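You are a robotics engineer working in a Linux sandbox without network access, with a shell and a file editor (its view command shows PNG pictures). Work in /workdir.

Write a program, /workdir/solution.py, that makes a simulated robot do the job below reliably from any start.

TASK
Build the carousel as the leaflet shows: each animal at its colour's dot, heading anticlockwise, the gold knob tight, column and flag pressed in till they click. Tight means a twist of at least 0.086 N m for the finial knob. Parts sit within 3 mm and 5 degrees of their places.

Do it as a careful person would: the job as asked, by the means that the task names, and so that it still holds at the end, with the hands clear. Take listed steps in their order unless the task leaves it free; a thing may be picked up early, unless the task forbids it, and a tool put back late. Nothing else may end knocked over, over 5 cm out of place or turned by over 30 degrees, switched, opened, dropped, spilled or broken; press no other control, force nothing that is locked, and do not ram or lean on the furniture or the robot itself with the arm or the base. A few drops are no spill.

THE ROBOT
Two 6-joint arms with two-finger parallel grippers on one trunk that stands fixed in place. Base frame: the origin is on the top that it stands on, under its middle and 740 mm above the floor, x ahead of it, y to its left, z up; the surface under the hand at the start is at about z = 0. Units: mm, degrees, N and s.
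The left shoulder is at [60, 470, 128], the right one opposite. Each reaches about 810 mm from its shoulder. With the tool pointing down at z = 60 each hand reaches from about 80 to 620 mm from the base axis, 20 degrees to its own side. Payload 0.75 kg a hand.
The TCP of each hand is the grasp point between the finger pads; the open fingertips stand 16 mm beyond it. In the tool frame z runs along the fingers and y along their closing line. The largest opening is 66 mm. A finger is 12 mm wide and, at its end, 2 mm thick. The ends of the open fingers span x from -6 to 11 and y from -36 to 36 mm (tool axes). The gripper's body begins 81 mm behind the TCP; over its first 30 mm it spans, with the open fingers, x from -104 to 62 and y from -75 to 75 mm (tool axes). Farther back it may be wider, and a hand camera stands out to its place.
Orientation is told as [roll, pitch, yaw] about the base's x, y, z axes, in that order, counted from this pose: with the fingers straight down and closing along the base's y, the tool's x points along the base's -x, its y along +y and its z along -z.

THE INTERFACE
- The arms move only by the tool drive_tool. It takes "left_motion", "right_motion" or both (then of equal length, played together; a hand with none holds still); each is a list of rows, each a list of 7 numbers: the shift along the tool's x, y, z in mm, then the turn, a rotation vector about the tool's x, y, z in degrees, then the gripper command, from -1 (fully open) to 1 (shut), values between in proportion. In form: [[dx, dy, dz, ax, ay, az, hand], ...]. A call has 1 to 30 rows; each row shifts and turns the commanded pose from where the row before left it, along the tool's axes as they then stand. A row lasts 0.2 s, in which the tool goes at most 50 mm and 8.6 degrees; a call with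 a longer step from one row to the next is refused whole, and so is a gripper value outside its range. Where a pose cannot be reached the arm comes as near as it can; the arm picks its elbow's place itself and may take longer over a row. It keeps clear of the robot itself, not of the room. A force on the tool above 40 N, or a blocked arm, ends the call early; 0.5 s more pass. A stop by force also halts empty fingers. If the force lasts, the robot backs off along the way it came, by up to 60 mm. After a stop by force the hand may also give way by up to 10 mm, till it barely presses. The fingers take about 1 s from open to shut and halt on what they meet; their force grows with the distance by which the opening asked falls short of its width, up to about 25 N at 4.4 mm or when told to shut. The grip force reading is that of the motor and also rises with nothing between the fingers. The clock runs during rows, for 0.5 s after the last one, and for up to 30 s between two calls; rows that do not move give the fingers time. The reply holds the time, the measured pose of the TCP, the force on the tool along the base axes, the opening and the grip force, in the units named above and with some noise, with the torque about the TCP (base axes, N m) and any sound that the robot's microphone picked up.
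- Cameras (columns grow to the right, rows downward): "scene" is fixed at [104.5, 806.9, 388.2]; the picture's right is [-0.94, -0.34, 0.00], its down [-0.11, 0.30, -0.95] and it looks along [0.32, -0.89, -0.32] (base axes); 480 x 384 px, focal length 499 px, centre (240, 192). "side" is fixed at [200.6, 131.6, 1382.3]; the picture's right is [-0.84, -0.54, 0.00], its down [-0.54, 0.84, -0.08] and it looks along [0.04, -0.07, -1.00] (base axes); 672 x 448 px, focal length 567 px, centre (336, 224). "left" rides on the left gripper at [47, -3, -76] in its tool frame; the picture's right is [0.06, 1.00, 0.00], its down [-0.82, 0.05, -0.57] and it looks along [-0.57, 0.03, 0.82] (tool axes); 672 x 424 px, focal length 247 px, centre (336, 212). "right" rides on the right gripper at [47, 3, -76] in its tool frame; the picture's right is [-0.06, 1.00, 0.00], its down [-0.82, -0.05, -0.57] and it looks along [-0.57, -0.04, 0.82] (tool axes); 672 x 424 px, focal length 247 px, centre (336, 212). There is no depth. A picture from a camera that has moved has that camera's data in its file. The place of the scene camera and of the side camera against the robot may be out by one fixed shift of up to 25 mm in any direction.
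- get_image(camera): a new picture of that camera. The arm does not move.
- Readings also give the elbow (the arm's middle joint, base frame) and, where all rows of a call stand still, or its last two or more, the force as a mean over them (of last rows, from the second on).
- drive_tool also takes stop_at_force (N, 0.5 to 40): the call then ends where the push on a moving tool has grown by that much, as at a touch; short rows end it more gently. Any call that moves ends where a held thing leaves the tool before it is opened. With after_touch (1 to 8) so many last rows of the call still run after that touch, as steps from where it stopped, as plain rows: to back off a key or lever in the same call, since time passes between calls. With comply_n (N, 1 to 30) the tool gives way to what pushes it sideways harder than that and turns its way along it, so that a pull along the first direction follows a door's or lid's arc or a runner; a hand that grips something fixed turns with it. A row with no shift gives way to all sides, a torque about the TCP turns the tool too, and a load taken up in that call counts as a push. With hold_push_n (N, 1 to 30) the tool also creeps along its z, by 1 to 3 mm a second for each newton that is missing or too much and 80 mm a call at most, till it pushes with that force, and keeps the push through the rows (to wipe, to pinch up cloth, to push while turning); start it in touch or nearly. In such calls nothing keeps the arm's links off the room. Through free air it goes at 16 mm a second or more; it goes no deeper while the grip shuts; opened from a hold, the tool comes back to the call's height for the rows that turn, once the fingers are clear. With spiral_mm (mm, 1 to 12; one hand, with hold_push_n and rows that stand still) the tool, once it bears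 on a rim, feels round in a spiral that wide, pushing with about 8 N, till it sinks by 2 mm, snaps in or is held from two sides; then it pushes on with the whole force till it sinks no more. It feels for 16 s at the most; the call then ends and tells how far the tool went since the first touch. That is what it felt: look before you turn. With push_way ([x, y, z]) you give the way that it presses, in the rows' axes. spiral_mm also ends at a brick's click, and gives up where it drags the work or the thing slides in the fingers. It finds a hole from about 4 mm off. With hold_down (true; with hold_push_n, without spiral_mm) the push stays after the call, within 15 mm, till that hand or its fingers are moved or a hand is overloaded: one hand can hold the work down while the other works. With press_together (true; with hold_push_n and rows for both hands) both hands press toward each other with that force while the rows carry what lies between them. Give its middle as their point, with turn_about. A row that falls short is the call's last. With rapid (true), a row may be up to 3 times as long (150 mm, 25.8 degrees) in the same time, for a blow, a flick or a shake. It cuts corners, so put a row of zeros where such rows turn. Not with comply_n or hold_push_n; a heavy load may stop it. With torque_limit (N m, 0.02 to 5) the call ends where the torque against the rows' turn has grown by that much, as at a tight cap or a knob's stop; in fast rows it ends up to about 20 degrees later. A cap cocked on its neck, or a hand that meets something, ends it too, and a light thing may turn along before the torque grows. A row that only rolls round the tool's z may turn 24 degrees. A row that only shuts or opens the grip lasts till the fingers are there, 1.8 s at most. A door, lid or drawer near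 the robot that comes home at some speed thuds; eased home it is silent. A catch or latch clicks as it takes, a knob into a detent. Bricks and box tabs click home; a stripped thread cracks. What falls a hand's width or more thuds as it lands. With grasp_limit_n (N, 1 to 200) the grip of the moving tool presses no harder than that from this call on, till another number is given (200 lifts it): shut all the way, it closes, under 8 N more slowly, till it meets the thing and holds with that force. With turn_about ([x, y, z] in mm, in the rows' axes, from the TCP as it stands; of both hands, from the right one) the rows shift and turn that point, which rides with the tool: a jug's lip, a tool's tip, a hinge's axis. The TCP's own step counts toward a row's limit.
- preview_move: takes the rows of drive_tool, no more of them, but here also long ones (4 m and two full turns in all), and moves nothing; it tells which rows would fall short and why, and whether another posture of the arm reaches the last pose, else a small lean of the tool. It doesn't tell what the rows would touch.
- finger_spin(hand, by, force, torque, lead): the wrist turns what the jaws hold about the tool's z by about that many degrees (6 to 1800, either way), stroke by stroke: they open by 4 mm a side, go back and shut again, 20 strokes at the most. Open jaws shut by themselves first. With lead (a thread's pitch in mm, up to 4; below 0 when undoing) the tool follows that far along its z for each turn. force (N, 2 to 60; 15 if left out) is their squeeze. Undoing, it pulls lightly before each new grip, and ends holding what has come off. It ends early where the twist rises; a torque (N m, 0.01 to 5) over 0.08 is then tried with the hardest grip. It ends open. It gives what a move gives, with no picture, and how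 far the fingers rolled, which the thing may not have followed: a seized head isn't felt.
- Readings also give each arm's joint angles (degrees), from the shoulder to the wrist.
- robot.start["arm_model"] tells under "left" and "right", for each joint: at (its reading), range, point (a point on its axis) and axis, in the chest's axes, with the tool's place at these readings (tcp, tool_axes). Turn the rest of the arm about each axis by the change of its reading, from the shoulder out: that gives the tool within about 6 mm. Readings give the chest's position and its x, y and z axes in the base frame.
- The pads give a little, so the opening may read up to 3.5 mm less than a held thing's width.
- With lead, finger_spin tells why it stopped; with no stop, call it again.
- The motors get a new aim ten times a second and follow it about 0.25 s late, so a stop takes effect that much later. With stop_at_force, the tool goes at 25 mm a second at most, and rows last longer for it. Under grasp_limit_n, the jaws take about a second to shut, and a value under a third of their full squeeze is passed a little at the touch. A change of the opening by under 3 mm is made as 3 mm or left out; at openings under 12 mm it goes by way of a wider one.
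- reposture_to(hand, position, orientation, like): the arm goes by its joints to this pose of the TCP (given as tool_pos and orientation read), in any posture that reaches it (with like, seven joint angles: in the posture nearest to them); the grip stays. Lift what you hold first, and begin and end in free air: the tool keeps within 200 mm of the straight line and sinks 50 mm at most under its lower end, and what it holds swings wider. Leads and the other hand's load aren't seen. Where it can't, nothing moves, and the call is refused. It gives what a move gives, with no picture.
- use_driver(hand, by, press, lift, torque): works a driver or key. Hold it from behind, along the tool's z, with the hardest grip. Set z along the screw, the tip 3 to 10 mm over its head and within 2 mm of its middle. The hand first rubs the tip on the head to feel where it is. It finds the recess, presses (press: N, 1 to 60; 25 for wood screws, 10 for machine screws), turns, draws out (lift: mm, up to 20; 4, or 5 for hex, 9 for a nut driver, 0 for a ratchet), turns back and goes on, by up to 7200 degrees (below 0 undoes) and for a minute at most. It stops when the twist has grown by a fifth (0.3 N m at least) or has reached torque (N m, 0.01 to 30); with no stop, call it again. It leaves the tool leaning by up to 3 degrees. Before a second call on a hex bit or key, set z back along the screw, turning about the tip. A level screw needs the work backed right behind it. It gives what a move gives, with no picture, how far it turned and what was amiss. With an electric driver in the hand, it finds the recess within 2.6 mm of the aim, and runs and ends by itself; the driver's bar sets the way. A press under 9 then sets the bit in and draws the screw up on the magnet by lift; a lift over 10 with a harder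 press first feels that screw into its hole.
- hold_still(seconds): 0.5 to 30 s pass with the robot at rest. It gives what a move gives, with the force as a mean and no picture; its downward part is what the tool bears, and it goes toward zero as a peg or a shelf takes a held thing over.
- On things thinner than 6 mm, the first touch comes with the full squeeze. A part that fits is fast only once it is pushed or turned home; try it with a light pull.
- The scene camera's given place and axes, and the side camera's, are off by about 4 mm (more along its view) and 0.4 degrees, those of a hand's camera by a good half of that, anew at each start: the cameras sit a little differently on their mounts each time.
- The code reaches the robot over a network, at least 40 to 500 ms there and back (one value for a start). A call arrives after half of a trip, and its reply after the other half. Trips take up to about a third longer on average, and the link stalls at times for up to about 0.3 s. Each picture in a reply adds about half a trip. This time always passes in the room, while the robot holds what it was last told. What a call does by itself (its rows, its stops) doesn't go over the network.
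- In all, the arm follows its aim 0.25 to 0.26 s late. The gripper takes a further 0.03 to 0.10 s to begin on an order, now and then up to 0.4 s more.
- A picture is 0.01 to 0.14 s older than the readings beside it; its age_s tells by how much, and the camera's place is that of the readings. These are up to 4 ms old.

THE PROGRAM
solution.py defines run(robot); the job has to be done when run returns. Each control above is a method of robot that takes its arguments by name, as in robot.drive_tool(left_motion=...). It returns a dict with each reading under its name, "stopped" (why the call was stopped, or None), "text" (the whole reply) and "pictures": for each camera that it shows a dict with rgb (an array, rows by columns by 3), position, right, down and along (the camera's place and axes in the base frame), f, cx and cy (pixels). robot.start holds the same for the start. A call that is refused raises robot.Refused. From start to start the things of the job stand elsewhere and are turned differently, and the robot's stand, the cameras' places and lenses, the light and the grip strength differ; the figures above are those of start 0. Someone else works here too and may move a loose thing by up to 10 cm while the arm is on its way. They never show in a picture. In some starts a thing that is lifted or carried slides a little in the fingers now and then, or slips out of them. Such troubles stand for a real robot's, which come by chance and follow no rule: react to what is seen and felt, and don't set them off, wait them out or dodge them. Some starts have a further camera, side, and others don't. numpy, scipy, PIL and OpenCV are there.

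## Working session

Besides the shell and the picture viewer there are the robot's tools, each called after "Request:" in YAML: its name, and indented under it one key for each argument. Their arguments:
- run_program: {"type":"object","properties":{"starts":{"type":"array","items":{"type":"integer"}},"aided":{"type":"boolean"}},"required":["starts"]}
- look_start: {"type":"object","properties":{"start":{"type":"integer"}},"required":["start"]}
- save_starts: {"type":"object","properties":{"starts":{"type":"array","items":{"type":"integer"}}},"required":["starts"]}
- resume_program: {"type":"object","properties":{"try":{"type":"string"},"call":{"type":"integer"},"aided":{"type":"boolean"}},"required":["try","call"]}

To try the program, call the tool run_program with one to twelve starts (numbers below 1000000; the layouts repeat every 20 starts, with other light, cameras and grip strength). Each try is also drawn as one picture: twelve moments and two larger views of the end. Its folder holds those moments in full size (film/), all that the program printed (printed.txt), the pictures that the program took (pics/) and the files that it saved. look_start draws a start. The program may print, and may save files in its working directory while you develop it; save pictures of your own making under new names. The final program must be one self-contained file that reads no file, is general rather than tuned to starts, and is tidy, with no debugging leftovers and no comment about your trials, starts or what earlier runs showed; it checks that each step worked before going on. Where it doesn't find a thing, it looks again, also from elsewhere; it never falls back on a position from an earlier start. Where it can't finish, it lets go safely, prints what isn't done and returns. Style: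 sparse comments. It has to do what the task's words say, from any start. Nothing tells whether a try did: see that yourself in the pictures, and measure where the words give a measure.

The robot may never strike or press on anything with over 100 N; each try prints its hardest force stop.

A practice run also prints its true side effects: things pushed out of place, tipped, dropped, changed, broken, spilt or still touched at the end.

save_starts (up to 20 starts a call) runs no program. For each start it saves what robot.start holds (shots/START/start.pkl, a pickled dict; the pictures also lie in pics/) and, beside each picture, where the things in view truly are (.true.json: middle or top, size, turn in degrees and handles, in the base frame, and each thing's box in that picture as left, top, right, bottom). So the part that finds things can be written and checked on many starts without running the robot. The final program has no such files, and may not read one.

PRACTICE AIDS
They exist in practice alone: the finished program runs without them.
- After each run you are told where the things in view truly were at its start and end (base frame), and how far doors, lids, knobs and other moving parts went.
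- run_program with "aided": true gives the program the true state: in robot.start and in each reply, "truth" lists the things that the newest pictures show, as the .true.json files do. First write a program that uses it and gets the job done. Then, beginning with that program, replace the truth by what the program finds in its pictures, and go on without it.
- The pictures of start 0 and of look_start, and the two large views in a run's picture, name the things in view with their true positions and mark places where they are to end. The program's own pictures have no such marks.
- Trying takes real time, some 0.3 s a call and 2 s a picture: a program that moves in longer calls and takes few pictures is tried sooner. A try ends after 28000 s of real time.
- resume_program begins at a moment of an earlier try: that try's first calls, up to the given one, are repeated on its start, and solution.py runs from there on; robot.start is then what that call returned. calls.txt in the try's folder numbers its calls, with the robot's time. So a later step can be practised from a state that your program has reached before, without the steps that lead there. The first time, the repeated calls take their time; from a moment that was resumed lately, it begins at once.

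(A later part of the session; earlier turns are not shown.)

```bash
cd /workdir/dev; cat /tmp/m1.txt; python3 build.py final; sed -n 1,480p ../solution.py
```

```text
the carousel is built
layout 2 seed 0 t=1416 calls 826 cpu 143 seated 12 fast 3 knocks 0
     stance knob left 5
     stance knob left 5
     stance canopy left 2
     stance knob left 5
used once: ['run', '__len__']
idle in paint_at {'X'}
long: [] lines 2346 leftovers []
"""Builds the wooden carousel.

Models of the parts are fitted to the colour borders in the hand cameras' pictures, and one Kalman filter holds
the parts' poses together with the arms' errors. One hand puts a part in while the other hand's camera watches.
"""
import functools
import itertools

import cv2
import numpy as np
from scipy.sparse.csgraph import dijkstra
from scipy.spatial import ConvexHull, cKDTree
from scipy.spatial.transform import Rotation

UP = np.array([0.0, 0.0, 1.0])
DOWN_POSE = np.diag([-1.0, 1.0, -1.0])


# ---------------------------------------------------------------- poses

def rot(vec):
    return cv2.Rodrigues(np.asarray(vec, float))[0]


def rotvec(R):
    return Rotation.from_matrix(R).as_rotvec()


def rz(deg):
    return rot(UP * np.radians(deg))


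def pose(p=(0, 0, 0), R=None):
    T = np.eye(4)
    T[:3, 3] = p
    if R is not None:
        T[:3, :3] = R
    return T


def inv(T):
    return pose(-T[:3, :3].T @ T[:3, 3], T[:3, :3].T)


def apply(T, X):
    return np.asarray(X, float) @ T[:3, :3].T + T[:3, 3]


def nudge(T, d):
    """T shifted by d[:3] and turned about its own origin by d[3:], in the outer axes."""
    return pose(T[:3, 3] + d[:3], rot(d[3:]) @ T[:3, :3])


def between(A, B):
    """The nudge that takes A to B."""
    return np.r_[B[:3, 3] - A[:3, 3], rotvec(B[:3, :3] @ A[:3, :3].T)]


def blend(A, B, share):
    return nudge(A, between(A, B) * share)


def above(T, by):
    return pose(UP * by) @ T


def behind(T, by):
    return T @ pose(-UP * by)


def leaning(p, heading, lean):
    """A tool pose whose camera faces the heading, with the fingers swung that way by the lean."""
    return pose(p, rz(heading) @ rot([0, -np.radians(lean), 0]) @ DOWN_POSE)


def yaw_of(T):
    return np.degrees(np.arctan2(T[1, 0] - T[0, 1], T[0, 0] + T[1, 1]))


def turned_like(T, other):
    """T turned about its own z till it matches the other pose best."""
    return T @ pose(R=rz(yaw_of(inv(T) @ other)))


def tilt_of(T):
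    return np.degrees(np.arccos(np.clip(T[2, 2], -1, 1)))


def wrap(deg, period=360.0):
    return (deg + period / 2) % period - period / 2


def polar(r, deg):
    a = np.radians(deg)
    return np.stack([r * np.cos(a), r * np.sin(a)], -1)


def unit(v):
    return v / np.maximum(np.linalg.norm(v, axis=-1, keepdims=True), 1e-9)


def norm(v):
    return float(np.linalg.norm(v))


def apart(A, B, mm, deg):
    """How far two poses differ, in steps of that shift or that turn."""
    d = between(A, B)
    return max(norm(d[:3]) / mm, np.degrees(norm(d[3:])) / deg)


def spread(mm, deg):
    """The covariance of a nudge with these standard deviations."""
    return np.diag(np.r_[np.broadcast_to(mm, 3), np.radians(np.broadcast_to(deg, 3))] ** 2)


# ---------------------------------------------------------------- solids

def slab(o, D, lo, hi):
    with np.errstate(divide='ignore', invalid='ignore'):
        a, b = (lo - o) / D, (hi - o) / D
    return np.minimum(a, b), np.maximum(a, b)


class Cone:
    """A frustum along z, perhaps with painted sectors: (count, first middle, width, paint)."""

    def __init__(self, r0, r1, z0, z1, paint, at=(0, 0), sectors=None):
        self.r0, self.r1, self.z0, self.z1 = r0, r1, z0, z1
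        self.paint, self.sectors = paint, sectors
        self.at = np.array([at[0], at[1], 0.0])
        self.slope = (r1 - r0) / (z1 - z0)
        self.middle = self.at + UP * (z0 + z1) / 2
        self.size = np.hypot(max(r0, r1), (z1 - z0) / 2)

    def hit(self, o, D):
        o = o - self.at
        ta, tb = slab(o[2], D[:, 2], self.z0, self.z1)
        r, dr = self.r0 + self.slope * (o[2] - self.z0), self.slope * D[:, 2]
        a = D[:, 0] ** 2 + D[:, 1] ** 2 - dr ** 2
        b = D[:, :2] @ o[:2] - r * dr
        c = o[:2] @ o[:2] - r * r
        with np.errstate(divide='ignore', invalid='ignore'):
            t = (-b - np.sqrt(b * b - a * c)) / a
            t = np.where(a * ta * ta + 2 * b * ta + c <= 0, ta, t)
            return np.where((t >= ta) & (t <= tb) & (t > 0), t, np.inf)

    def paint_at(self, X):
        if not self.sectors:
            return self.paint
        count, first, width, paint = self.sectors
        off = wrap(np.degrees(np.arctan2(X[:, 1], X[:, 0])) - first, 360 / count)
        return np.where(abs(off) < width / 2, paint, self.paint)

    def points(self):
        n = int(np.hypot(self.z1 - self.z0, self.r1 - self.r0) / 4) + 2
        rings = zip(np.linspace(self.r0, self.r1, n), np.linspace(self.z0, self.z1, n))
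        return self.at + [[*polar(r, a), z] for r, z in rings for a in np.arange(0, 360, 360 / max(6, int(1.5 * r)))]

    def curves(self, o, step):
        out = []
        for r, z in [(self.r0, self.z0), (self.r1, self.z1)][int(self.z1 - self.z0 < 0.3):]:
            a = np.linspace(0, 360, max(12, int(6.3 * r / step)), endpoint=False)
            out.append((np.c_[polar(r, a), z + 0 * a], np.c_[polar(1, a + 90), 0 * a]))
        n = int(np.hypot(self.z1 - self.z0, self.r1 - self.r0) / step + 0.5)
        if n:
            z = self.z0 + (np.arange(n) + 0.5) / n * (self.z1 - self.z0)
            r = self.r0 + self.slope * (z - self.z0)
            o = o - self.at
            c = (self.r0 + self.slope * (o[2] - self.z0)) / max(norm(o[:2]), 1e-6)
            sides = []
            if abs(c) < 1:
                sides = list(np.degrees(np.arctan2(o[1], o[0]) + np.arccos(c) * np.array([1, -1])))
            if self.sectors:
                count, first, width, _ = self.sectors
                sides += [first + k * 360 / count + s * width / 2 for k in range(count) for s in (1, -1)]
            for a in sides:
                out.append((np.c_[polar(r, a), z], np.tile(unit(np.r_[polar(self.slope, a), 1]), (n, 1))))
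        return np.vstack([x for x, _ in out]) + self.at, np.vstack([t for _, t in out])


class Plate:
    """A polygon (further loops are holes) drawn out from lo to hi; axes names its u, v and depth."""
    FINE = 4

    def __init__(self, loops, lo, hi, paint, axes='xyz'):
        self.loops = [np.array(loop, float).reshape(-1, 2) for loop in loops]
        self.paint = paint
        self.M = np.eye(3)[['xyz'.index(a) for a in axes]]
        self.lo = np.r_[self.loops[0].min(0), lo]
        self.hi = np.r_[self.loops[0].max(0), hi]
        self.middle = (self.lo + self.hi) / 2 @ self.M
        self.size = norm(self.hi - self.lo) / 2
        w, h = ((self.hi - self.lo)[:2] * self.FINE + 2).astype(int)
        self.mask = np.zeros((h, w), np.uint8)
        cv2.fillPoly(self.mask, [np.rint((p - self.lo[:2]) * self.FINE).astype(np.int32) for p in self.loops], 1)

    def hit(self, o, D):
        o, D = self.M @ o, D @ self.M.T
        ta, tb = slab(o, D, self.lo, self.hi)
        ta, tb = ta.max(1), tb.min(1)
        out = np.full(len(D), np.inf)
        k = np.flatnonzero((ta <= tb) & (ta > 0))
        t = ta[k, None] + (tb - ta)[k, None] * np.linspace(0, 1, 12)
        uv = np.rint((o[:2] - self.lo[:2] + t[..., None] * D[k, None, :2]) * self.FINE).astype(int)
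        out[k] = np.where(self.mask[uv[..., 1], uv[..., 0]], t, np.inf).min(1)
        return out

    def paint_at(self, X):
        return self.paint

    def points(self):
        loop = self.loops[0]
        rim = np.vstack([np.linspace(a, b, int(norm(b - a) / 4) + 2)[1:] for a, b in zip(loop, np.roll(loop, -1, 0))])
        inner = np.argwhere(self.mask[::28, ::28])[:, ::-1] * 28 / self.FINE + self.lo[:2]
        depths = np.linspace(self.lo[2], self.hi[2], int((self.hi[2] - self.lo[2]) / 6) + 2)
        return np.array([[*p, w] for p in np.vstack([rim, inner]) for w in depths]) @ self.M

    def curves(self, o, step):
        X, T = [], []
        o, depth = self.M @ o, self.hi[2] - self.lo[2]
        for loop in self.loops:
            side = np.roll(loop, -1, 0) - loop
            length = np.linalg.norm(side, axis=1)
            ends = np.cumsum(length)
            s = np.linspace(0, ends[-1], max(12, int(ends[-1] / step)), endpoint=False) + step / 3
            k = np.searchsorted(ends, s % ends[-1])
            along = s % ends[-1] - (ends - length)[k]
            way = unit(side)
            sharp = (way * np.roll(way, 1, 0)).sum(1) < 0.7
            keep = ~(sharp[k] & (along < 1) | np.roll(sharp, -1)[k] & (length[k] - along < 1))
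            P = (loop[k] + way[k] * along[:, None])[keep]
            for w in [self.lo[2], self.hi[2]][int(depth < 0.3):]:
                X.append(np.c_[P, np.full(len(P), w)])
                T.append(np.c_[way[k][keep], np.zeros(len(P))])
            facing = side[:, 0] * (o[1] - loop[:, 1]) > side[:, 1] * (o[0] - loop[:, 0])
            n = int(depth / step)
            for corner in loop[facing != np.roll(facing, 1)] if n else []:
                X.append(np.c_[np.tile(corner, (n, 1)), self.lo[2] + (np.arange(n) + 0.5) / n * depth])
                T.append(np.tile(UP, (n, 1)))
        return np.vstack(X) @ self.M, np.vstack(T) @ self.M


def rect(x0, x1, y0, y1):
    return np.array([[x0, y0], [x1, y0], [x1, y1], [x0, y1]], float)


def block(x0, x1, y0, y1, z0, z1, paint):
    return Plate([rect(x0, x1, y0, y1)], z0, z1, paint)


def oval(u, v, a, b=None):
    return polar(1.003, np.linspace(0, 360, 32, endpoint=False)) * [a, b or a] + [u, v]


def bar(u0, v0, u1, v1, r):
    half = np.degrees(np.arctan2(v1 - v0, u1 - u0)) + np.linspace(-90, 90, 9)
    return np.vstack([polar(r, half) + [u1, v1], polar(r, half + 180) + [u0, v0]])


# ---------------------------------------------------------------- arms

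class Chain:
    """An arm's geometry. Joints: azimuth, shoulder, elbow, forearm roll, wrist pitch, wrist roll (radians)."""
    LOW = np.radians([-170, -85, 14, -150, 15, -166])
    HIGH = np.radians([170, 78, 140, 150, 121, 166])

    def __init__(self, model, chest):
        point = np.array(model['point'], float) + chest
        self.shoulder = point[1]
        self.upper = norm(point[3] - point[1])
        self.fore = norm(point[5] - point[3])
        self.hand = norm(np.array(model['tcp']) + chest - point[5])

    def joints(self, T):
        """The joint angles for a tool pose; beyond reach the elbow's angle comes out as zero."""
        d = T[:3, 3] - self.hand * T[:3, 2] - self.shoulder
        far = min(norm(d), self.upper + self.fore)
        azimuth = np.arctan2(d[1], d[0])
        elbow = np.arccos(np.clip((far ** 2 - self.upper ** 2 - self.fore ** 2) / (2 * self.upper * self.fore), -1, 1))
        shoulder = np.arctan2(norm(d[:2]), d[2]) - np.arctan2(self.fore * np.sin(elbow),
                                                              self.upper + self.fore * np.cos(elbow))
        W = (rot(UP * azimuth) @ rot([0, shoulder + elbow, 0])).T @ T[:3, :3]
        return np.array([azimuth, shoulder, elbow, np.arctan2(W[1, 2], W[0, 2]),
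                         np.arccos(np.clip(W[2, 2], -1, 1)), np.arctan2(W[2, 1], -W[2, 0])])

    def frames(self, q):
        """A point on each joint's axis, the axes and the tool's pose."""
        R, p, points, axes = np.eye(3), self.shoulder, [], []
        for angle, k, length in zip(q, (2, 1, 1, 2, 1, 2), (0, self.upper, self.fore, 0, 0, self.hand)):
            points.append(p)
            axes.append(R[:, k])
            R = R @ rot(np.eye(3)[k] * angle)
            p = p + length * R[:, 2]
        return np.array(points), np.array(axes), pose(p, R)

    def tool(self, q):
        return self.frames(q)[2]

    def room(self, q):
        """Degrees left to the nearest joint limit."""
        return np.degrees(min((q - self.LOW).min(), (self.HIGH - q).min()))


# ---------------------------------------------------------------- the kit

ANY, BLACK, HOLE, WOOD, RED, WHITE, YELLOW, GOLD, BLUE, PALE, GREEN, MOSS, ORANGE, HAND, BAND = range(15)
VAGUE = (BAND,)
SHADES = np.log(12 + np.array([
    (185, 165, 138), (35, 32, 30), (85, 55, 30), (220, 170, 105), (150, 30, 28), (205, 192, 172), (200, 150, 22),
    (165, 118, 38), (45, 82, 132), (110, 130, 145), (95, 155, 108), (45, 85, 52), (195, 88, 30), (30, 27, 24),
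    (170, 90, 50)], float))


def contrast(a, b):
    """Weights on log RGB that tell paint b from paint a, mostly by hue, and the step to expect."""
    step = SHADES[b] - SHADES[a]
    grey = step.mean(-1, keepdims=True)
    dark = np.isin([a, b], (BLACK, HOLE, MOSS, HAND))
    weights = unit(np.where(dark.any(0)[:, None], grey + 0 * step, step - 0.85 * grey))
    vague = np.isin([a, b], VAGUE).any(0) | dark.all(0)
    return weights, np.where(vague, 0, (weights * step).sum(-1))


class Grip:
    """A way to hold a part: the tool's pose in the part's frame; final if the part can be mounted so."""

    def __init__(self, T, width, cost, final):
        self.T, self.width, self.cost, self.final = T, width, cost, final


def grips(points, pad, width, best, leans, headings=range(0, 360, 15), final=True):
    """The earlier points and the leans near the best one are preferred."""
    return [Grip(behind(leaning(point, heading, lean), pad), width, 0.5 * i + abs(abs(lean) - best) / 20, final)
            for i, point in enumerate(points) for heading in headings for lean in leans]


X_UP, Y_UP, Y_DOWN, UPSIDE_DOWN = map(rot, np.radians([(0, -90, 0), (90, 0, 0), (-90, 0, 0), (180, 0, 0)]))


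class Kind:
    """A part's shape and how to handle it.

    It looks the same after a turn by period (0: round) and much the same after the twins' turns. It takes the
    upright grips where it stands and the side grips where it lies in one of its falls. Depth is how far it sinks
    into its seat, and rise how far over the seat's mouth it is brought first.
    """

    def __init__(self, pieces, period, twins=(), span=None, step=15, holder=(), upright=(), falls=(), side=(),
                 stands=True, depth=0.0, rise=25.0):
        self.pieces, self.holder, self.period, self.step = pieces, list(holder), period, step
        self.twins, self.span = [pose(R=rz(yaw)) for yaw in twins], span or period or 1
        self.upright_grips, self.side_grips, self.falls, self.stands = upright, side, falls, stands
        self.depth, self.rise = depth, rise
        cloud = np.vstack([piece.points() for piece in pieces])
        self.cloud = cloud[np.unique(np.rint(cloud / 3.5), axis=0, return_index=True)[1]]
        self.middle = UP * cloud[:, 2].max() / 2
        self.hull = cloud[ConvexHull(cloud).vertices]

    def resting(self, R):
        """That attitude, on the ground and with the part's middle over the origin."""
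        return pose(-np.r_[(R @ self.middle)[:2], (self.hull @ R[2]).min()], R)

    def standing(self):
        return [pose(R=rz(yaw)) for yaw in np.arange(0, self.span, self.step)]

    def lying(self):
        return [self.resting(rz(yaw) @ R) for R in self.falls for yaw in range(0, 360, 15)]


DECK = 40.0
TRAY_FLOOR = 4.0
DOTS = ORANGE, GREEN, BLACK, BLUE


def plinth():
    rim, square, long, wide, hole, dot = 89.4, 11.3, 18.3, 7.2, 5.3, 7.9
    pieces = [Cone(90, 90, 0, DECK - 0.15, BAND), Cone(rim, rim, DECK - 0.15, DECK, WOOD),
              block(-square, square, -square, square, DECK, DECK + 0.05, HOLE)]
    for k, paint in enumerate(DOTS):
        pieces += [Cone(dot, dot, DECK + 0.25, DECK + 0.45, paint, polar(76, 90 * k)),
                   Cone(hole, hole, DECK, DECK + 0.05, HOLE, polar(75, 90 * k + 45)),
                   Plate([rect(55 - wide, 55 + wide, -long, long) @ rz(90 * k)[:2, :2].T], DECK, DECK + 0.05, HOLE)]
    return pieces


def animal(paint, shapes, mark, marks):
    """Heads along x, with the origin under the middle of its tab."""
    long, wide, thick = 17.4, 6.8, 7.0
    legs = [rect(-18.0, -9.4, 21, 40), rect(4.9, 13.8, 21, 40)]
    pieces = ([block(-long, long, -wide, wide, 0, 20.7, paint)]
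              + [Plate([shape], -thick, thick, paint, 'xzy') for shape in legs + shapes]
              + [Plate([shape], y, y + 0.15, mark, 'xzy') for shape in marks for y in (-thick - 0.15, thick)])
    rails = [block(-17, 17, y, y + 5, 0, 8, BAND) for y in (-12.5, 7.5)]
    ways = [grip for heading, side in ((0, 1), (180, -1)) for lean in range(-40, 56, 5)
            for grip in grips([(-2 - 6 * side * np.sign(lean), 0, 47)], 8, 2 * thick, 30, [lean], [heading])]
    by_tab = [grip for y in (-1, 1) for lean, z in ((45, 6), (50, 7), (55, 8), (90, 10), (-90, 10))
              for grip in grips([(0, 1.5 * y * (lean == abs(lean)), z)], 16, 2 * long, 50, [lean], [-90 * y], False)]
    return Kind(pieces, 360, twins=[180], holder=rails, upright=ways, falls=(Y_UP, Y_DOWN), side=by_tab, depth=18.0)


def tiger():
    return animal(ORANGE, [bar(-11.2, 45.2, 7.9, 45.2, 9.0), oval(17.6, 54.3, 10.0, 8.9), oval(13.7, 64.0, 3.0),
                           bar(-17.8, 47.4, -25.3, 54.6, 2.5), bar(-25.1, 53.9, -25.2, 64.0, 2.5)],
                  BLACK, [rect(-13.3, -10.6, 44.0, 52.8) + [7 * k, 0] for k in range(3)])


def elephant():
    return animal(BLUE, [oval(-3.1, 46.5, 18.6, 14.8), oval(14.7, 54.4, 10.9, 10.9), bar(23.2, 52.0, 26.9, 33.8, 3.4)],
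                  PALE, [oval(8.8, 52.6, 6.0, 9.1)])


def turtle():
    spots = [oval(-13.9 + 11 * k, 37.4, 4.4) for k in range(3)] + [oval(-7.9 + 10 * k, 48.3, 4.4) for k in range(2)]
    return animal(GREEN, [oval(-2.9, 28.7, 21.9, 28.4)[:17], oval(23.0, 45.3, 6.8, 5.4),
                          bar(13.3, 31.7, 22.1, 43.2, 3.3)], MOSS, spots)


def tapir():
    return animal(BLACK, [oval(-3.4, 46.7, 19.4, 13.4), oval(16.7, 48.1, 9.5, 7.1), bar(22.5, 47.6, 27.3, 41.2, 2.9),
                          oval(12.5, 59.8, 2.8, 4.3)],
                  WHITE, [oval(-9.3, 48.7, 11.9, 10.1)])


STRIPES = 26.9 + 15.1 * np.arange(-1, 6)
ASLANT = 45, 55, 70, 90, -45, -55, -70, -90


def pole():
    pieces = ([Cone(5, 5, 0, 112, WHITE), Cone(5, 2.2, 112, 118, WHITE)]
              + [Cone(5.05, 5.05, z - 3.5, z + 3.5, RED) for z in STRIPES[1:-1]])
    return Kind(pieces, 0, holder=[Cone(9, 9, 0, 22, BAND)], stands=False, depth=18.0,
                upright=grips([(0, 0, 75), (0, 0, 95)], 4, 10, 35, (20, 35, 50)), falls=[X_UP],
                side=[grip for lean in ASLANT
                      for grip in grips([(0, 0, 75)], 15.5 if abs(lean) < 60 else 13, 10, 55, [lean], [0, 180])])


PEG, SHOULDER, HUB_TOP, KNOB_TOP = 17.6, 103.6, 39.6, 23.6
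SQUARE_PEG = block(-10.9, 10.9, -10.9, 10.9, 0, PEG, WOOD)


def column():
    """Its square peg is too like the plinth's wood to be fitted, so it stands here as a vague round."""
    body, flange, dowel = 12.9, 15.9, 6.0
    pieces = [Cone(15, 15, 0, PEG, BAND), Cone(flange, flange, PEG, 25.6, YELLOW), Cone(body, body, 20, 98, YELLOW),
              Cone(flange, flange, 95.9, SHOULDER, YELLOW), Cone(dowel, dowel, SHOULDER, 155.2, WOOD)]
    return Kind(pieces, 0, holder=[Cone(19, 19, 0, 16, BAND)], depth=PEG,
                upright=grips([(0, 0, SHOULDER + 12)], 8, 2 * dowel, 15, (5, 15, 25)),
                falls=[X_UP], side=grips([(0, 0, 55)], 8, 2 * body, 50, ASLANT, [0, 180]))


def canopy():
    a = np.linspace(0, 360, 96, endpoint=False)
    holes = [oval(*polar(75, 45 + 90 * k), 6.2) for k in range(4)]
    stripes = 8, -11.25, 22.5, WHITE
    plate, knee, waist, hub, bore = 8.0, 40.6, 15.1, 16.8, 6.4
    pieces = [Plate([polar(85.6 + 4.0 * abs(np.cos(np.radians(6 * a))), a)] + holes, 0, plate, RED),
              Cone(62.8, knee, plate, waist, RED, sectors=stripes), Cone(knee, 15, waist, 28.9, RED, sectors=stripes),
              Cone(hub, hub, 26, HUB_TOP, RED), Cone(bore, bore, 39.65, 39.75, BLACK)]
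    ways = grips([(0, 0, 35)], 11, 2 * hub, 10, (0, 10, 20, 30))
    return Kind(pieces, 90, twins=[45], span=45, step=5, upright=ways, depth=51.6, rise=18)


def knob():
    base, rim, neck, bore = 14.9, 11.8, 11.0, 3.6
    pieces = [Cone(base, base, 0, rim, GOLD), Cone(base, 13.6, rim, 15.0, GOLD), Cone(neck, neck, 12, KNOB_TOP, GOLD),
              Cone(bore, bore, 23.65, 23.75, BLACK)]
    ways = grips([(0, 0, 9)], 11, 2 * base, 10, (0, 10, 20, 30))
    aslant = (grips([(0, 0, 8)], 13, 2 * base, 50, (50, 90, -90), (0, 180), final=False)
              + grips([(0, 0, 7)], 11, 2 * base, 130, (130, -130), range(0, 360, 30), final=False))
    return Kind(pieces, 0, upright=ways, falls=(X_UP, UPSIDE_DOWN), side=aslant, depth=6.0, rise=16)


def flag():
    collar, stick, half, low = 7.8, 2.5, 1.5, 7.6
    pieces = [Cone(3, 3, 0, low, WOOD), Cone(collar, collar, low, 18.4, BLUE), Cone(stick, stick, 17, 47.2, WOOD),
              Plate([[(2, 30.6), (25.0, 38.0), (2, 45.6)]], -half, half, BLUE, 'xzy')]
    by_stick = [grip for lean in (10, 20, 30, 40, -10, -20, -30)
                for grip in grips([(0, 0, 20.6 + polar(1, abs(lean)) @ [5, 7])], 11, 2 * stick, 20, [lean], [0, 180])]
    by_collar = grips([(0, 0, 15.5)], 13.5, 2 * collar, 50, ASLANT, range(60, 301, 15))
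```

```bash
cd /workdir/dev; sed -n 480,865p ../solution.py
```

```text
    by_collar = grips([(0, 0, 15.5)], 13.5, 2 * collar, 50, ASLANT, range(60, 301, 15))
    return Kind(pieces, 360, step=24, holder=[Cone(8, 8, 0, 7, BAND)], stands=False, depth=low, rise=18,
                upright=by_stick, falls=(Y_UP, Y_DOWN), side=by_collar)


PLINTH = Kind(plinth(), 360, span=90, step=6)
ANIMALS = {'tiger': tiger(), 'turtle': turtle(), 'tapir': tapir(), 'elephant': elephant()}
COLUMN, POLE, CANOPY, KNOB, FLAG = column(), pole(), canopy(), knob(), flag()


# ---------------------------------------------------------------- estimate

def skew(v):
    return np.array([[0, -v[2], v[1]], [v[2], 0, -v[0]], [-v[1], v[0], 0]])


def twists_at(p, R):
    """Twists, taken at the base's origin, of shifts along and turns about the axes R at p."""
    return np.block([[R, skew(p) @ R], [np.zeros((3, 3)), R]])


class Belief:
    """One Gaussian over the errors of the arms, the cameras and the things' poses."""

    def __init__(self):
        self.P = np.zeros((0, 0))
        self.nodes = []

    def add(self, node, cov):
        n = len(self.P)
        node.cols = slice(n, n + len(cov))
        self.P = np.pad(self.P, (0, len(cov)))
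        self.nodes.append(node)
        self.loosen(node, cov)

    def loosen(self, node, cov, keep=1.0):
        self.P[node.cols] *= keep
        self.P[:, node.cols] *= keep
        self.P[node.cols, node.cols] += cov

    def step(self, dx):
        for node in self.nodes:
            node.shift(dx[node.cols])

    def slope(self, thing, other):
        """How the thing, seen from the other, is nudged by each unknown."""
        J = np.zeros((6, len(self.P)))
        thing.add_twists(J, 1)
        if other:
            other.add_twists(J, -1)
        J[:3] -= skew(thing.T[:3, 3]) @ J[3:]
        return J

    def doubt(self, thing, other, loose=()):
        """The covariance of the thing as seen from the other, with the play of these things added."""
        G = self.slope(thing, other)
        return G @ self.P @ G.T + sum(G[:, node.cols] @ node.play @ G[:, node.cols].T for node in loose)

    def update(self, thing, other, T, info):
        """Takes in that the thing is at T as seen from the other, with that information matrix."""
        start = other.T
        seen, total = inv(start) @ T, np.zeros(len(self.P))
        for _ in range(3):
            turn = np.kron(np.eye(2), other.T[:3, :3] @ start[:3, :3].T)
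            G, L = self.slope(thing, other), turn @ info @ turn.T
            K = self.P @ G.T @ np.linalg.solve(np.eye(6) + L @ G @ self.P @ G.T, L)
            dx = K @ (between(thing.T, other.T @ seen) + G @ total) - total
            self.step(dx)
            total += dx
        self.P -= K @ G @ self.P
        self.P = (self.P + self.P.T) / 2


class Node:
    """A frame with an uncertain pose in its parent's frame."""

    def __init__(self, belief, cov, local=None, parent=None):
        self.belief, self.parent = belief, parent
        self.local = np.eye(4) if local is None else local
        belief.add(self, cov)

    @property
    def T(self):
        return self.parent.T @ self.local if self.parent else self.local

    def shift(self, d):
        self.local = nudge(self.local, d)

    def add_twists(self, J, sign):
        if self.parent:
            self.parent.add_twists(J, sign)
        J[:, self.cols] += sign * twists_at(self.T[:3, 3], self.parent.T[:3, :3] if self.parent else np.eye(3))


class Tool:
    """A hand's true pose: its reading, put right for joint offsets, sag and the arm's seat."""

    def __init__(self, belief, chain):
        self.chain, self.x = chain, np.zeros(14)
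        self.read = self.known = None
        belief.add(self, np.diag(np.r_[np.radians([2.5] * 6 + [1.0] * 5), 1.0, 1.0, 1.0] ** 2))

    def model(self, read):
        q = self.chain.joints(read)
        points, axes, _ = self.chain.frames(q)
        lever = np.cross(axes, apply(read, [-10, 0, -120]) - points)[:, 2] / 1000
        gains = np.c_[np.eye(6), np.diag(lever)[:, 1:5], np.eye(6)[1] * np.sin(q[1]) * 0.3]
        bent = self.chain.frames(q + gains @ self.x[:11])
        T = pose(self.x[11:]) @ bent[2] @ inv(self.chain.tool(q)) @ read
        return T, np.c_[np.r_[np.cross(bent[0], bent[1]).T, bent[1].T] @ gains, np.eye(6)[:, :3]]

    def reading_for(self, T):
        read = T
        for _ in range(3):
            read = read @ inv(self.model(read)[0]) @ T
        return read

    def set(self, read):
        self.read, self.known = read, None

    @property
    def T(self):
        self.known = self.known or self.model(self.read)
        return self.known[0]

    def shift(self, d):
        self.x, self.known = self.x + d, None

    def add_twists(self, J, sign):
        self.known = self.known or self.model(self.read)
        J[:, self.cols] += sign * self.known[1]


class Thing(Node):
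    def __init__(self, belief, name, kind):
        super().__init__(belief, spread(1, 1))
        self.name, self.kind, self.pieces = name, kind, kind.pieces + kind.holder
        self.found = self.missed = self.built = False
        self.play, self.lever = spread(1, 1), np.eye(6)

    def put(self, T, play, parent=None, pivot=None):
        """Sets the pose anew; play is how it may come to differ, in the parent's axes and about the pivot."""
        self.parent, self.found = parent, True
        self.local = inv(parent.T) @ T if parent else T
        self.lever = np.eye(6) if pivot is None else twists_at(pivot - self.local[:3, 3], np.eye(3))
        self.play = self.lever @ play @ self.lever.T
        self.belief.loosen(self, self.play, 0)

    @property
    def middle(self):
        return apply(self.T, self.kind.middle)


# ---------------------------------------------------------------- pictures

GAMMA = 2.2


def picture_pose(picture):
    U, _, V = np.linalg.svd(np.c_[picture['right'], picture['down'], picture['along']])
    return pose(picture['position'], U @ V)


class View:
    def __init__(self, picture, node):
        self.rgb = np.asarray(picture['rgb'], np.float32)
        self.light = 255 * (self.rgb / 255) ** GAMMA
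        self.soft = cv2.GaussianBlur(np.log(self.rgb + 12), (0, 0), 1.2)
        self.f, self.centre = picture['f'], np.array([picture['cx'], picture['cy']]) - 0.5
        self.corner = np.array(self.rgb.shape[1::-1]) - 1
        self.node, self.covered = node, None

    def project(self, X):
        Y = apply(inv(self.node.T), X)
        return Y[..., :2] / np.maximum(Y[..., 2:], 1) * self.f + self.centre

    def shows(self, uv, border=4):
        return (uv > border).all(-1) & (uv < self.corner - border).all(-1)

    def cover(self, bodies):
        """Marks what these bodies take up of the picture."""
        grid = np.stack(np.meshgrid(*[np.arange(0, n + 4, 4) for n in self.corner]), -1)
        who = cast(bodies, self.node.T[:3, 3], self.rays(grid.reshape(-1, 2)))[2]
        self.covered = (who >= 0).reshape(grid.shape[:2])

    def free(self, uv):
        cell = np.clip(uv / 4 + 0.5, 0, self.corner // 4).astype(int)
        return self.shows(uv) & ~self.covered[cell[..., 1], cell[..., 0]]

    def rays(self, uv):
        return unit(np.c_[(uv - self.centre) / self.f, np.ones(len(uv))]) @ self.node.T[:3, :3].T

    def slopes(self, X, n, origin):
        """Pixels that the points move along n as their body is nudged about the origin."""
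        C = self.node.T
        Y = apply(inv(C), X)
        g = np.c_[n, -(n * Y[:, :2]).sum(1) / Y[:, 2]] * (self.f / Y[:, 2:]) @ C[:3, :3].T
        return np.c_[g, np.cross(X - origin, g)]


class Prospect(View):
    """What a camera would take in from another pose."""

    def __init__(self, view, T):
        self.f, self.centre, self.corner = view.f, view.centre, view.corner
        self.node, self.T = self, T


def sample(image, uv):
    flat = uv.reshape(-1, uv.shape[-2], 2).astype(np.float32)
    out = cv2.remap(image, flat, None, cv2.INTER_LINEAR, borderMode=cv2.BORDER_REPLICATE)
    return out.reshape(uv.shape[:-1] + (3,))


def cast(bodies, eye, D):
    """Depth, paint and number of the body that each ray meets first."""
    depth, paint, who = np.full(len(D), np.inf), np.full(len(D), ANY), np.full(len(D), -1)
    for i, (pieces, T) in enumerate(bodies):
        o, rays = apply(inv(T), eye), D @ T[:3, :3]
        m = np.array([piece.middle for piece in pieces]) - o
        near = np.maximum(m @ rays.T, 0) ** 2 > ((m * m).sum(1) - [piece.size ** 2 for piece in pieces])[:, None]
        for j in np.flatnonzero(near.any(1)):
            k = np.flatnonzero(near[j])
            t = pieces[j].hit(o, rays[k])
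            nearer = t < depth[k]
            k = k[nearer]
            depth[k], who[k] = t[nearer], i
            paint[k] = pieces[j].paint_at(o + rays[k] * depth[k, None])
    return depth, paint, who


def edge_weight(count):
    """What one of so many border points tells, in pixels to the power of -2."""
    return 1 / (0.3 ** 2 * (2 + count / 40))


class Edges:
    """Points on those colour borders of a body that a view should show."""

    def __init__(self, view, pieces, T, others, side=1.5, gap=3.5, border=4):
        eye = view.node.T[:3, 3]
        o = apply(inv(T), eye)
        curves = [p.curves(o, max(1.0, gap * norm(p.middle - o) / view.f)) for p in pieces if p.paint not in VAGUE]
        X, way = np.vstack([c[0] for c in curves]), np.vstack([c[1] for c in curves])
        uv = view.project(apply(T, X))
        k = view.shows(uv, border)
        X, uv = X[k], uv[k]
        W = apply(T, X)
        n = unit(view.project(apply(T, X + 0.1 * way[k])) - uv)[:, ::-1] * [-1, 1]
        across = np.array([-side, side, 0, -side - 3, side + 3])
        rays = view.rays((uv[:, None] + across[:, None] * n[:, None]).reshape(-1, 2))
        depth, paint, who = [a.reshape(-1, 5) for a in cast([(pieces, T)] + others, eye, rays)]
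        nearer = np.linalg.norm(W - eye, axis=1)[:, None] - depth
        k = (who[:, :2] == 0).any(1) & (nearer[:, 2] < 2.5) & ~((who != 0) & (nearer > 4))[:, :2].any(1)
        k &= ~((paint == HAND) & (who != 0)).any(1)
        self.weights, size = contrast(paint[:, 0], paint[:, 1])
        k &= size > 0.2
        self.X, self.n, self.weights = X[k], n[k], self.weights[k] / size[k, None]
        self.backed = (who[k, :2] >= 0).all(1)

    def __len__(self):
        return len(self.X)

    def strength(self, view, uv, k, side):
        step = sample(view.soft, uv + side * self.n[k]) - sample(view.soft, uv - side * self.n[k])
        return np.clip((step * self.weights[k]).sum(-1), -0.4, 0.7)

    def few(self, count):
        return np.linspace(0, len(self) - 1, min(count, len(self))).astype(int)

    def match(self, view, uv, span):
        """Offsets along the normals to the borders that the picture shows, and where there is one."""
        s = np.arange(-span - 3, span + 3.1, 0.5)
        line = uv[:, None] + s[:, None] * self.n[:, None]
        along = (self.n[:, ::-1] * [-1, 1])[:, None]
        C = sum(sample(view.light, line + j * along) for j in (-1, 0, 1)) / 3
        level = (np.log(255 * (C / 255) ** (1 / GAMMA) + 12) * self.weights[:, None]).sum(-1)
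        step, s = level[:, 9:-3] - level[:, 3:-9], s[6:-6]
        peak = np.pad((step[:, 1:-1] >= step[:, :-2]) & (step[:, 1:-1] > step[:, 2:]), ((0, 0), (1, 1)))
        score = (peak & (step > 0.25)) * np.minimum(step, 0.7) * np.exp(-0.5 * (s / (0.8 * span)) ** 2)
        j, rows = score.argmax(1), np.arange(len(uv))
        window = C[rows[:, None], j[:, None] + np.arange(2, 11)]
        window = window - window[:, :1]
        mix = (window * window[:, -1:]).sum(-1) / np.maximum((window[:, -1:] ** 2).sum(-1), 0.01)
        return s[j] + 2.25 - 0.5 * np.clip(mix, -0.1, 1.1).sum(1), score[rows, j] > 0


class Fit:
    """A body's pose in one view, found from a guess and its covariance."""
    FLOOR = spread(0.12, 0.08)

    def __init__(self, view, pieces, guess, doubt, others, rng):
        self.T, self.quality = guess, 0.0
        edges = Edges(view, pieces, self.T, others)
        self.count = len(edges)
        if self.count < 12:
            return
        prior = np.linalg.inv(doubt)
        self.grope(view, edges, doubt, rng)
        for i, span in enumerate((6, 5, 4, 3, 2.5, 2, 2)):
            if i in (2, 5) and apart(drawn, self.T, 0.5, 1) > 1 or i == 0:
                edges, drawn = Edges(view, pieces, self.T, others), self.T
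            self.count = len(edges)
            if self.count < 12:
                return
            W = apply(self.T, edges.X)
            offset, found = edges.match(view, view.project(W), span)
            J, d = view.slopes(W, edges.n, self.T[:3, 3]), np.zeros(6)
            for scale in (span / 2, span / 4, span / 4):
                w = found / (1 + ((offset - J @ d) / scale) ** 2) ** 2 * edge_weight(self.count)
                info, pull = J.T @ (w[:, None] * J), J.T @ (w * offset)
                d = np.linalg.solve(info + prior, pull + prior @ between(self.T, guess))
            origin, self.T = self.T, nudge(self.T, d)
        self.edges, self.good = edges, found & (abs(offset - J @ d) < 0.9)
        self.quality = self.good.mean()
        self.seen = nudge(origin, np.linalg.solve(info + 0.01 * prior, pull + 0.01 * prior @ d))
        self.info = info
        self.blur(self.FLOOR)

    def blur(self, cov):
        self.info = np.linalg.solve(np.eye(6) + self.info @ cov, self.info)

    @property
    def merit(self):
        return self.quality * self.count / (self.count + 8)

    def grope(self, view, edges, doubt, rng):
        """Tries random poses within the doubt, ever closer round the best so far."""
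        k = edges.few(90)
        root, guess = np.linalg.cholesky(doubt), self.T
        arm = edges.X[k] @ guess[:3, :3].T
        blur = np.sqrt(np.mean((view.slopes(arm + guess[:3, 3], edges.n[k], guess[:3, 3]) @ root) ** 2) * 6)
        best, scale = np.zeros(6), 1.3
        while blur * scale > 1.5:
            z = best + scale * np.r_[np.zeros((1, 6)), rng.normal(size=(int(min(2500, 150 * blur * scale)), 6))]
            d = z @ root.T
            X = guess[:3, 3] + d[:, None, :3] + arm @ Rotation.from_rotvec(d[:, 3:]).as_matrix().transpose(0, 2, 1)
            uv = view.project(X)
            score = (edges.strength(view, uv, k, np.clip(0.4 * blur * scale, 2, 3.5)) * view.shows(uv)).mean(1)
            best, scale = z[np.argmax(score - 0.003 * (z * z).sum(1))], scale * 0.45
        self.T = nudge(guess, root @ best)


def scan(view, pieces, rests, centre, reach, keep):
    """The likeliest poses within reach of a centre, for the given ways to rest."""
    hits, count = [], int(np.ceil(reach / 60))
    tile = 2 * reach / count
    shifts = np.array([(x, y, 0) for x, y in itertools.product(np.arange(-tile / 2, tile / 2, 3.5), repeat=2)])
    for ij in itertools.product(np.arange(count) - (count - 1) / 2, repeat=2):
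        middle = centre + tile * np.r_[ij, 0]
        near = shifts[on_table(middle + shifts) & view.shows(view.project(middle + shifts), -40)]
        for rest in rests if len(near) else []:
            T = pose(middle) @ rest
            edges = Edges(view, pieces, T, [], side=2, gap=5, border=-120)
            if len(edges) < 10:
                continue
            k = edges.few(50)
            uv = view.project(apply(T, edges.X[k]) + near[:, None])
            free = view.free(uv)
            score = (edges.strength(view, uv, k, 2.5) * free).sum(1) / (0.5 * free.sum(1) + 0.5 * len(k) + 6)
            for _ in range(2):
                hits.append((score.max(), pose(near[score.argmax()]) @ T))
                score[np.linalg.norm(near - near[score.argmax()], axis=1) < 25] = -1
    best = []
    for _, T in sorted(hits, key=lambda hit: -hit[0])[:200]:
        if len(best) < keep and all(apart(T, B, 12, 20) > 1 for B in best):
            best.append(T)
    return best


def on_table(X):
    return (X[..., 0] > 60) & (X[..., 0] < 500) & (abs(X[..., 1]) < 620)


# ---------------------------------------------------------------- hands

WIDEST = 66.0
TALLEST = 175.0
WOBBLE = spread(0.25, 0.08)
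JOINT_STIFFNESS = np.array([800, 250, 275, 100, 125, 10]) * 1000.0


class Trouble(Exception):
    """A step didn't go as meant."""
```

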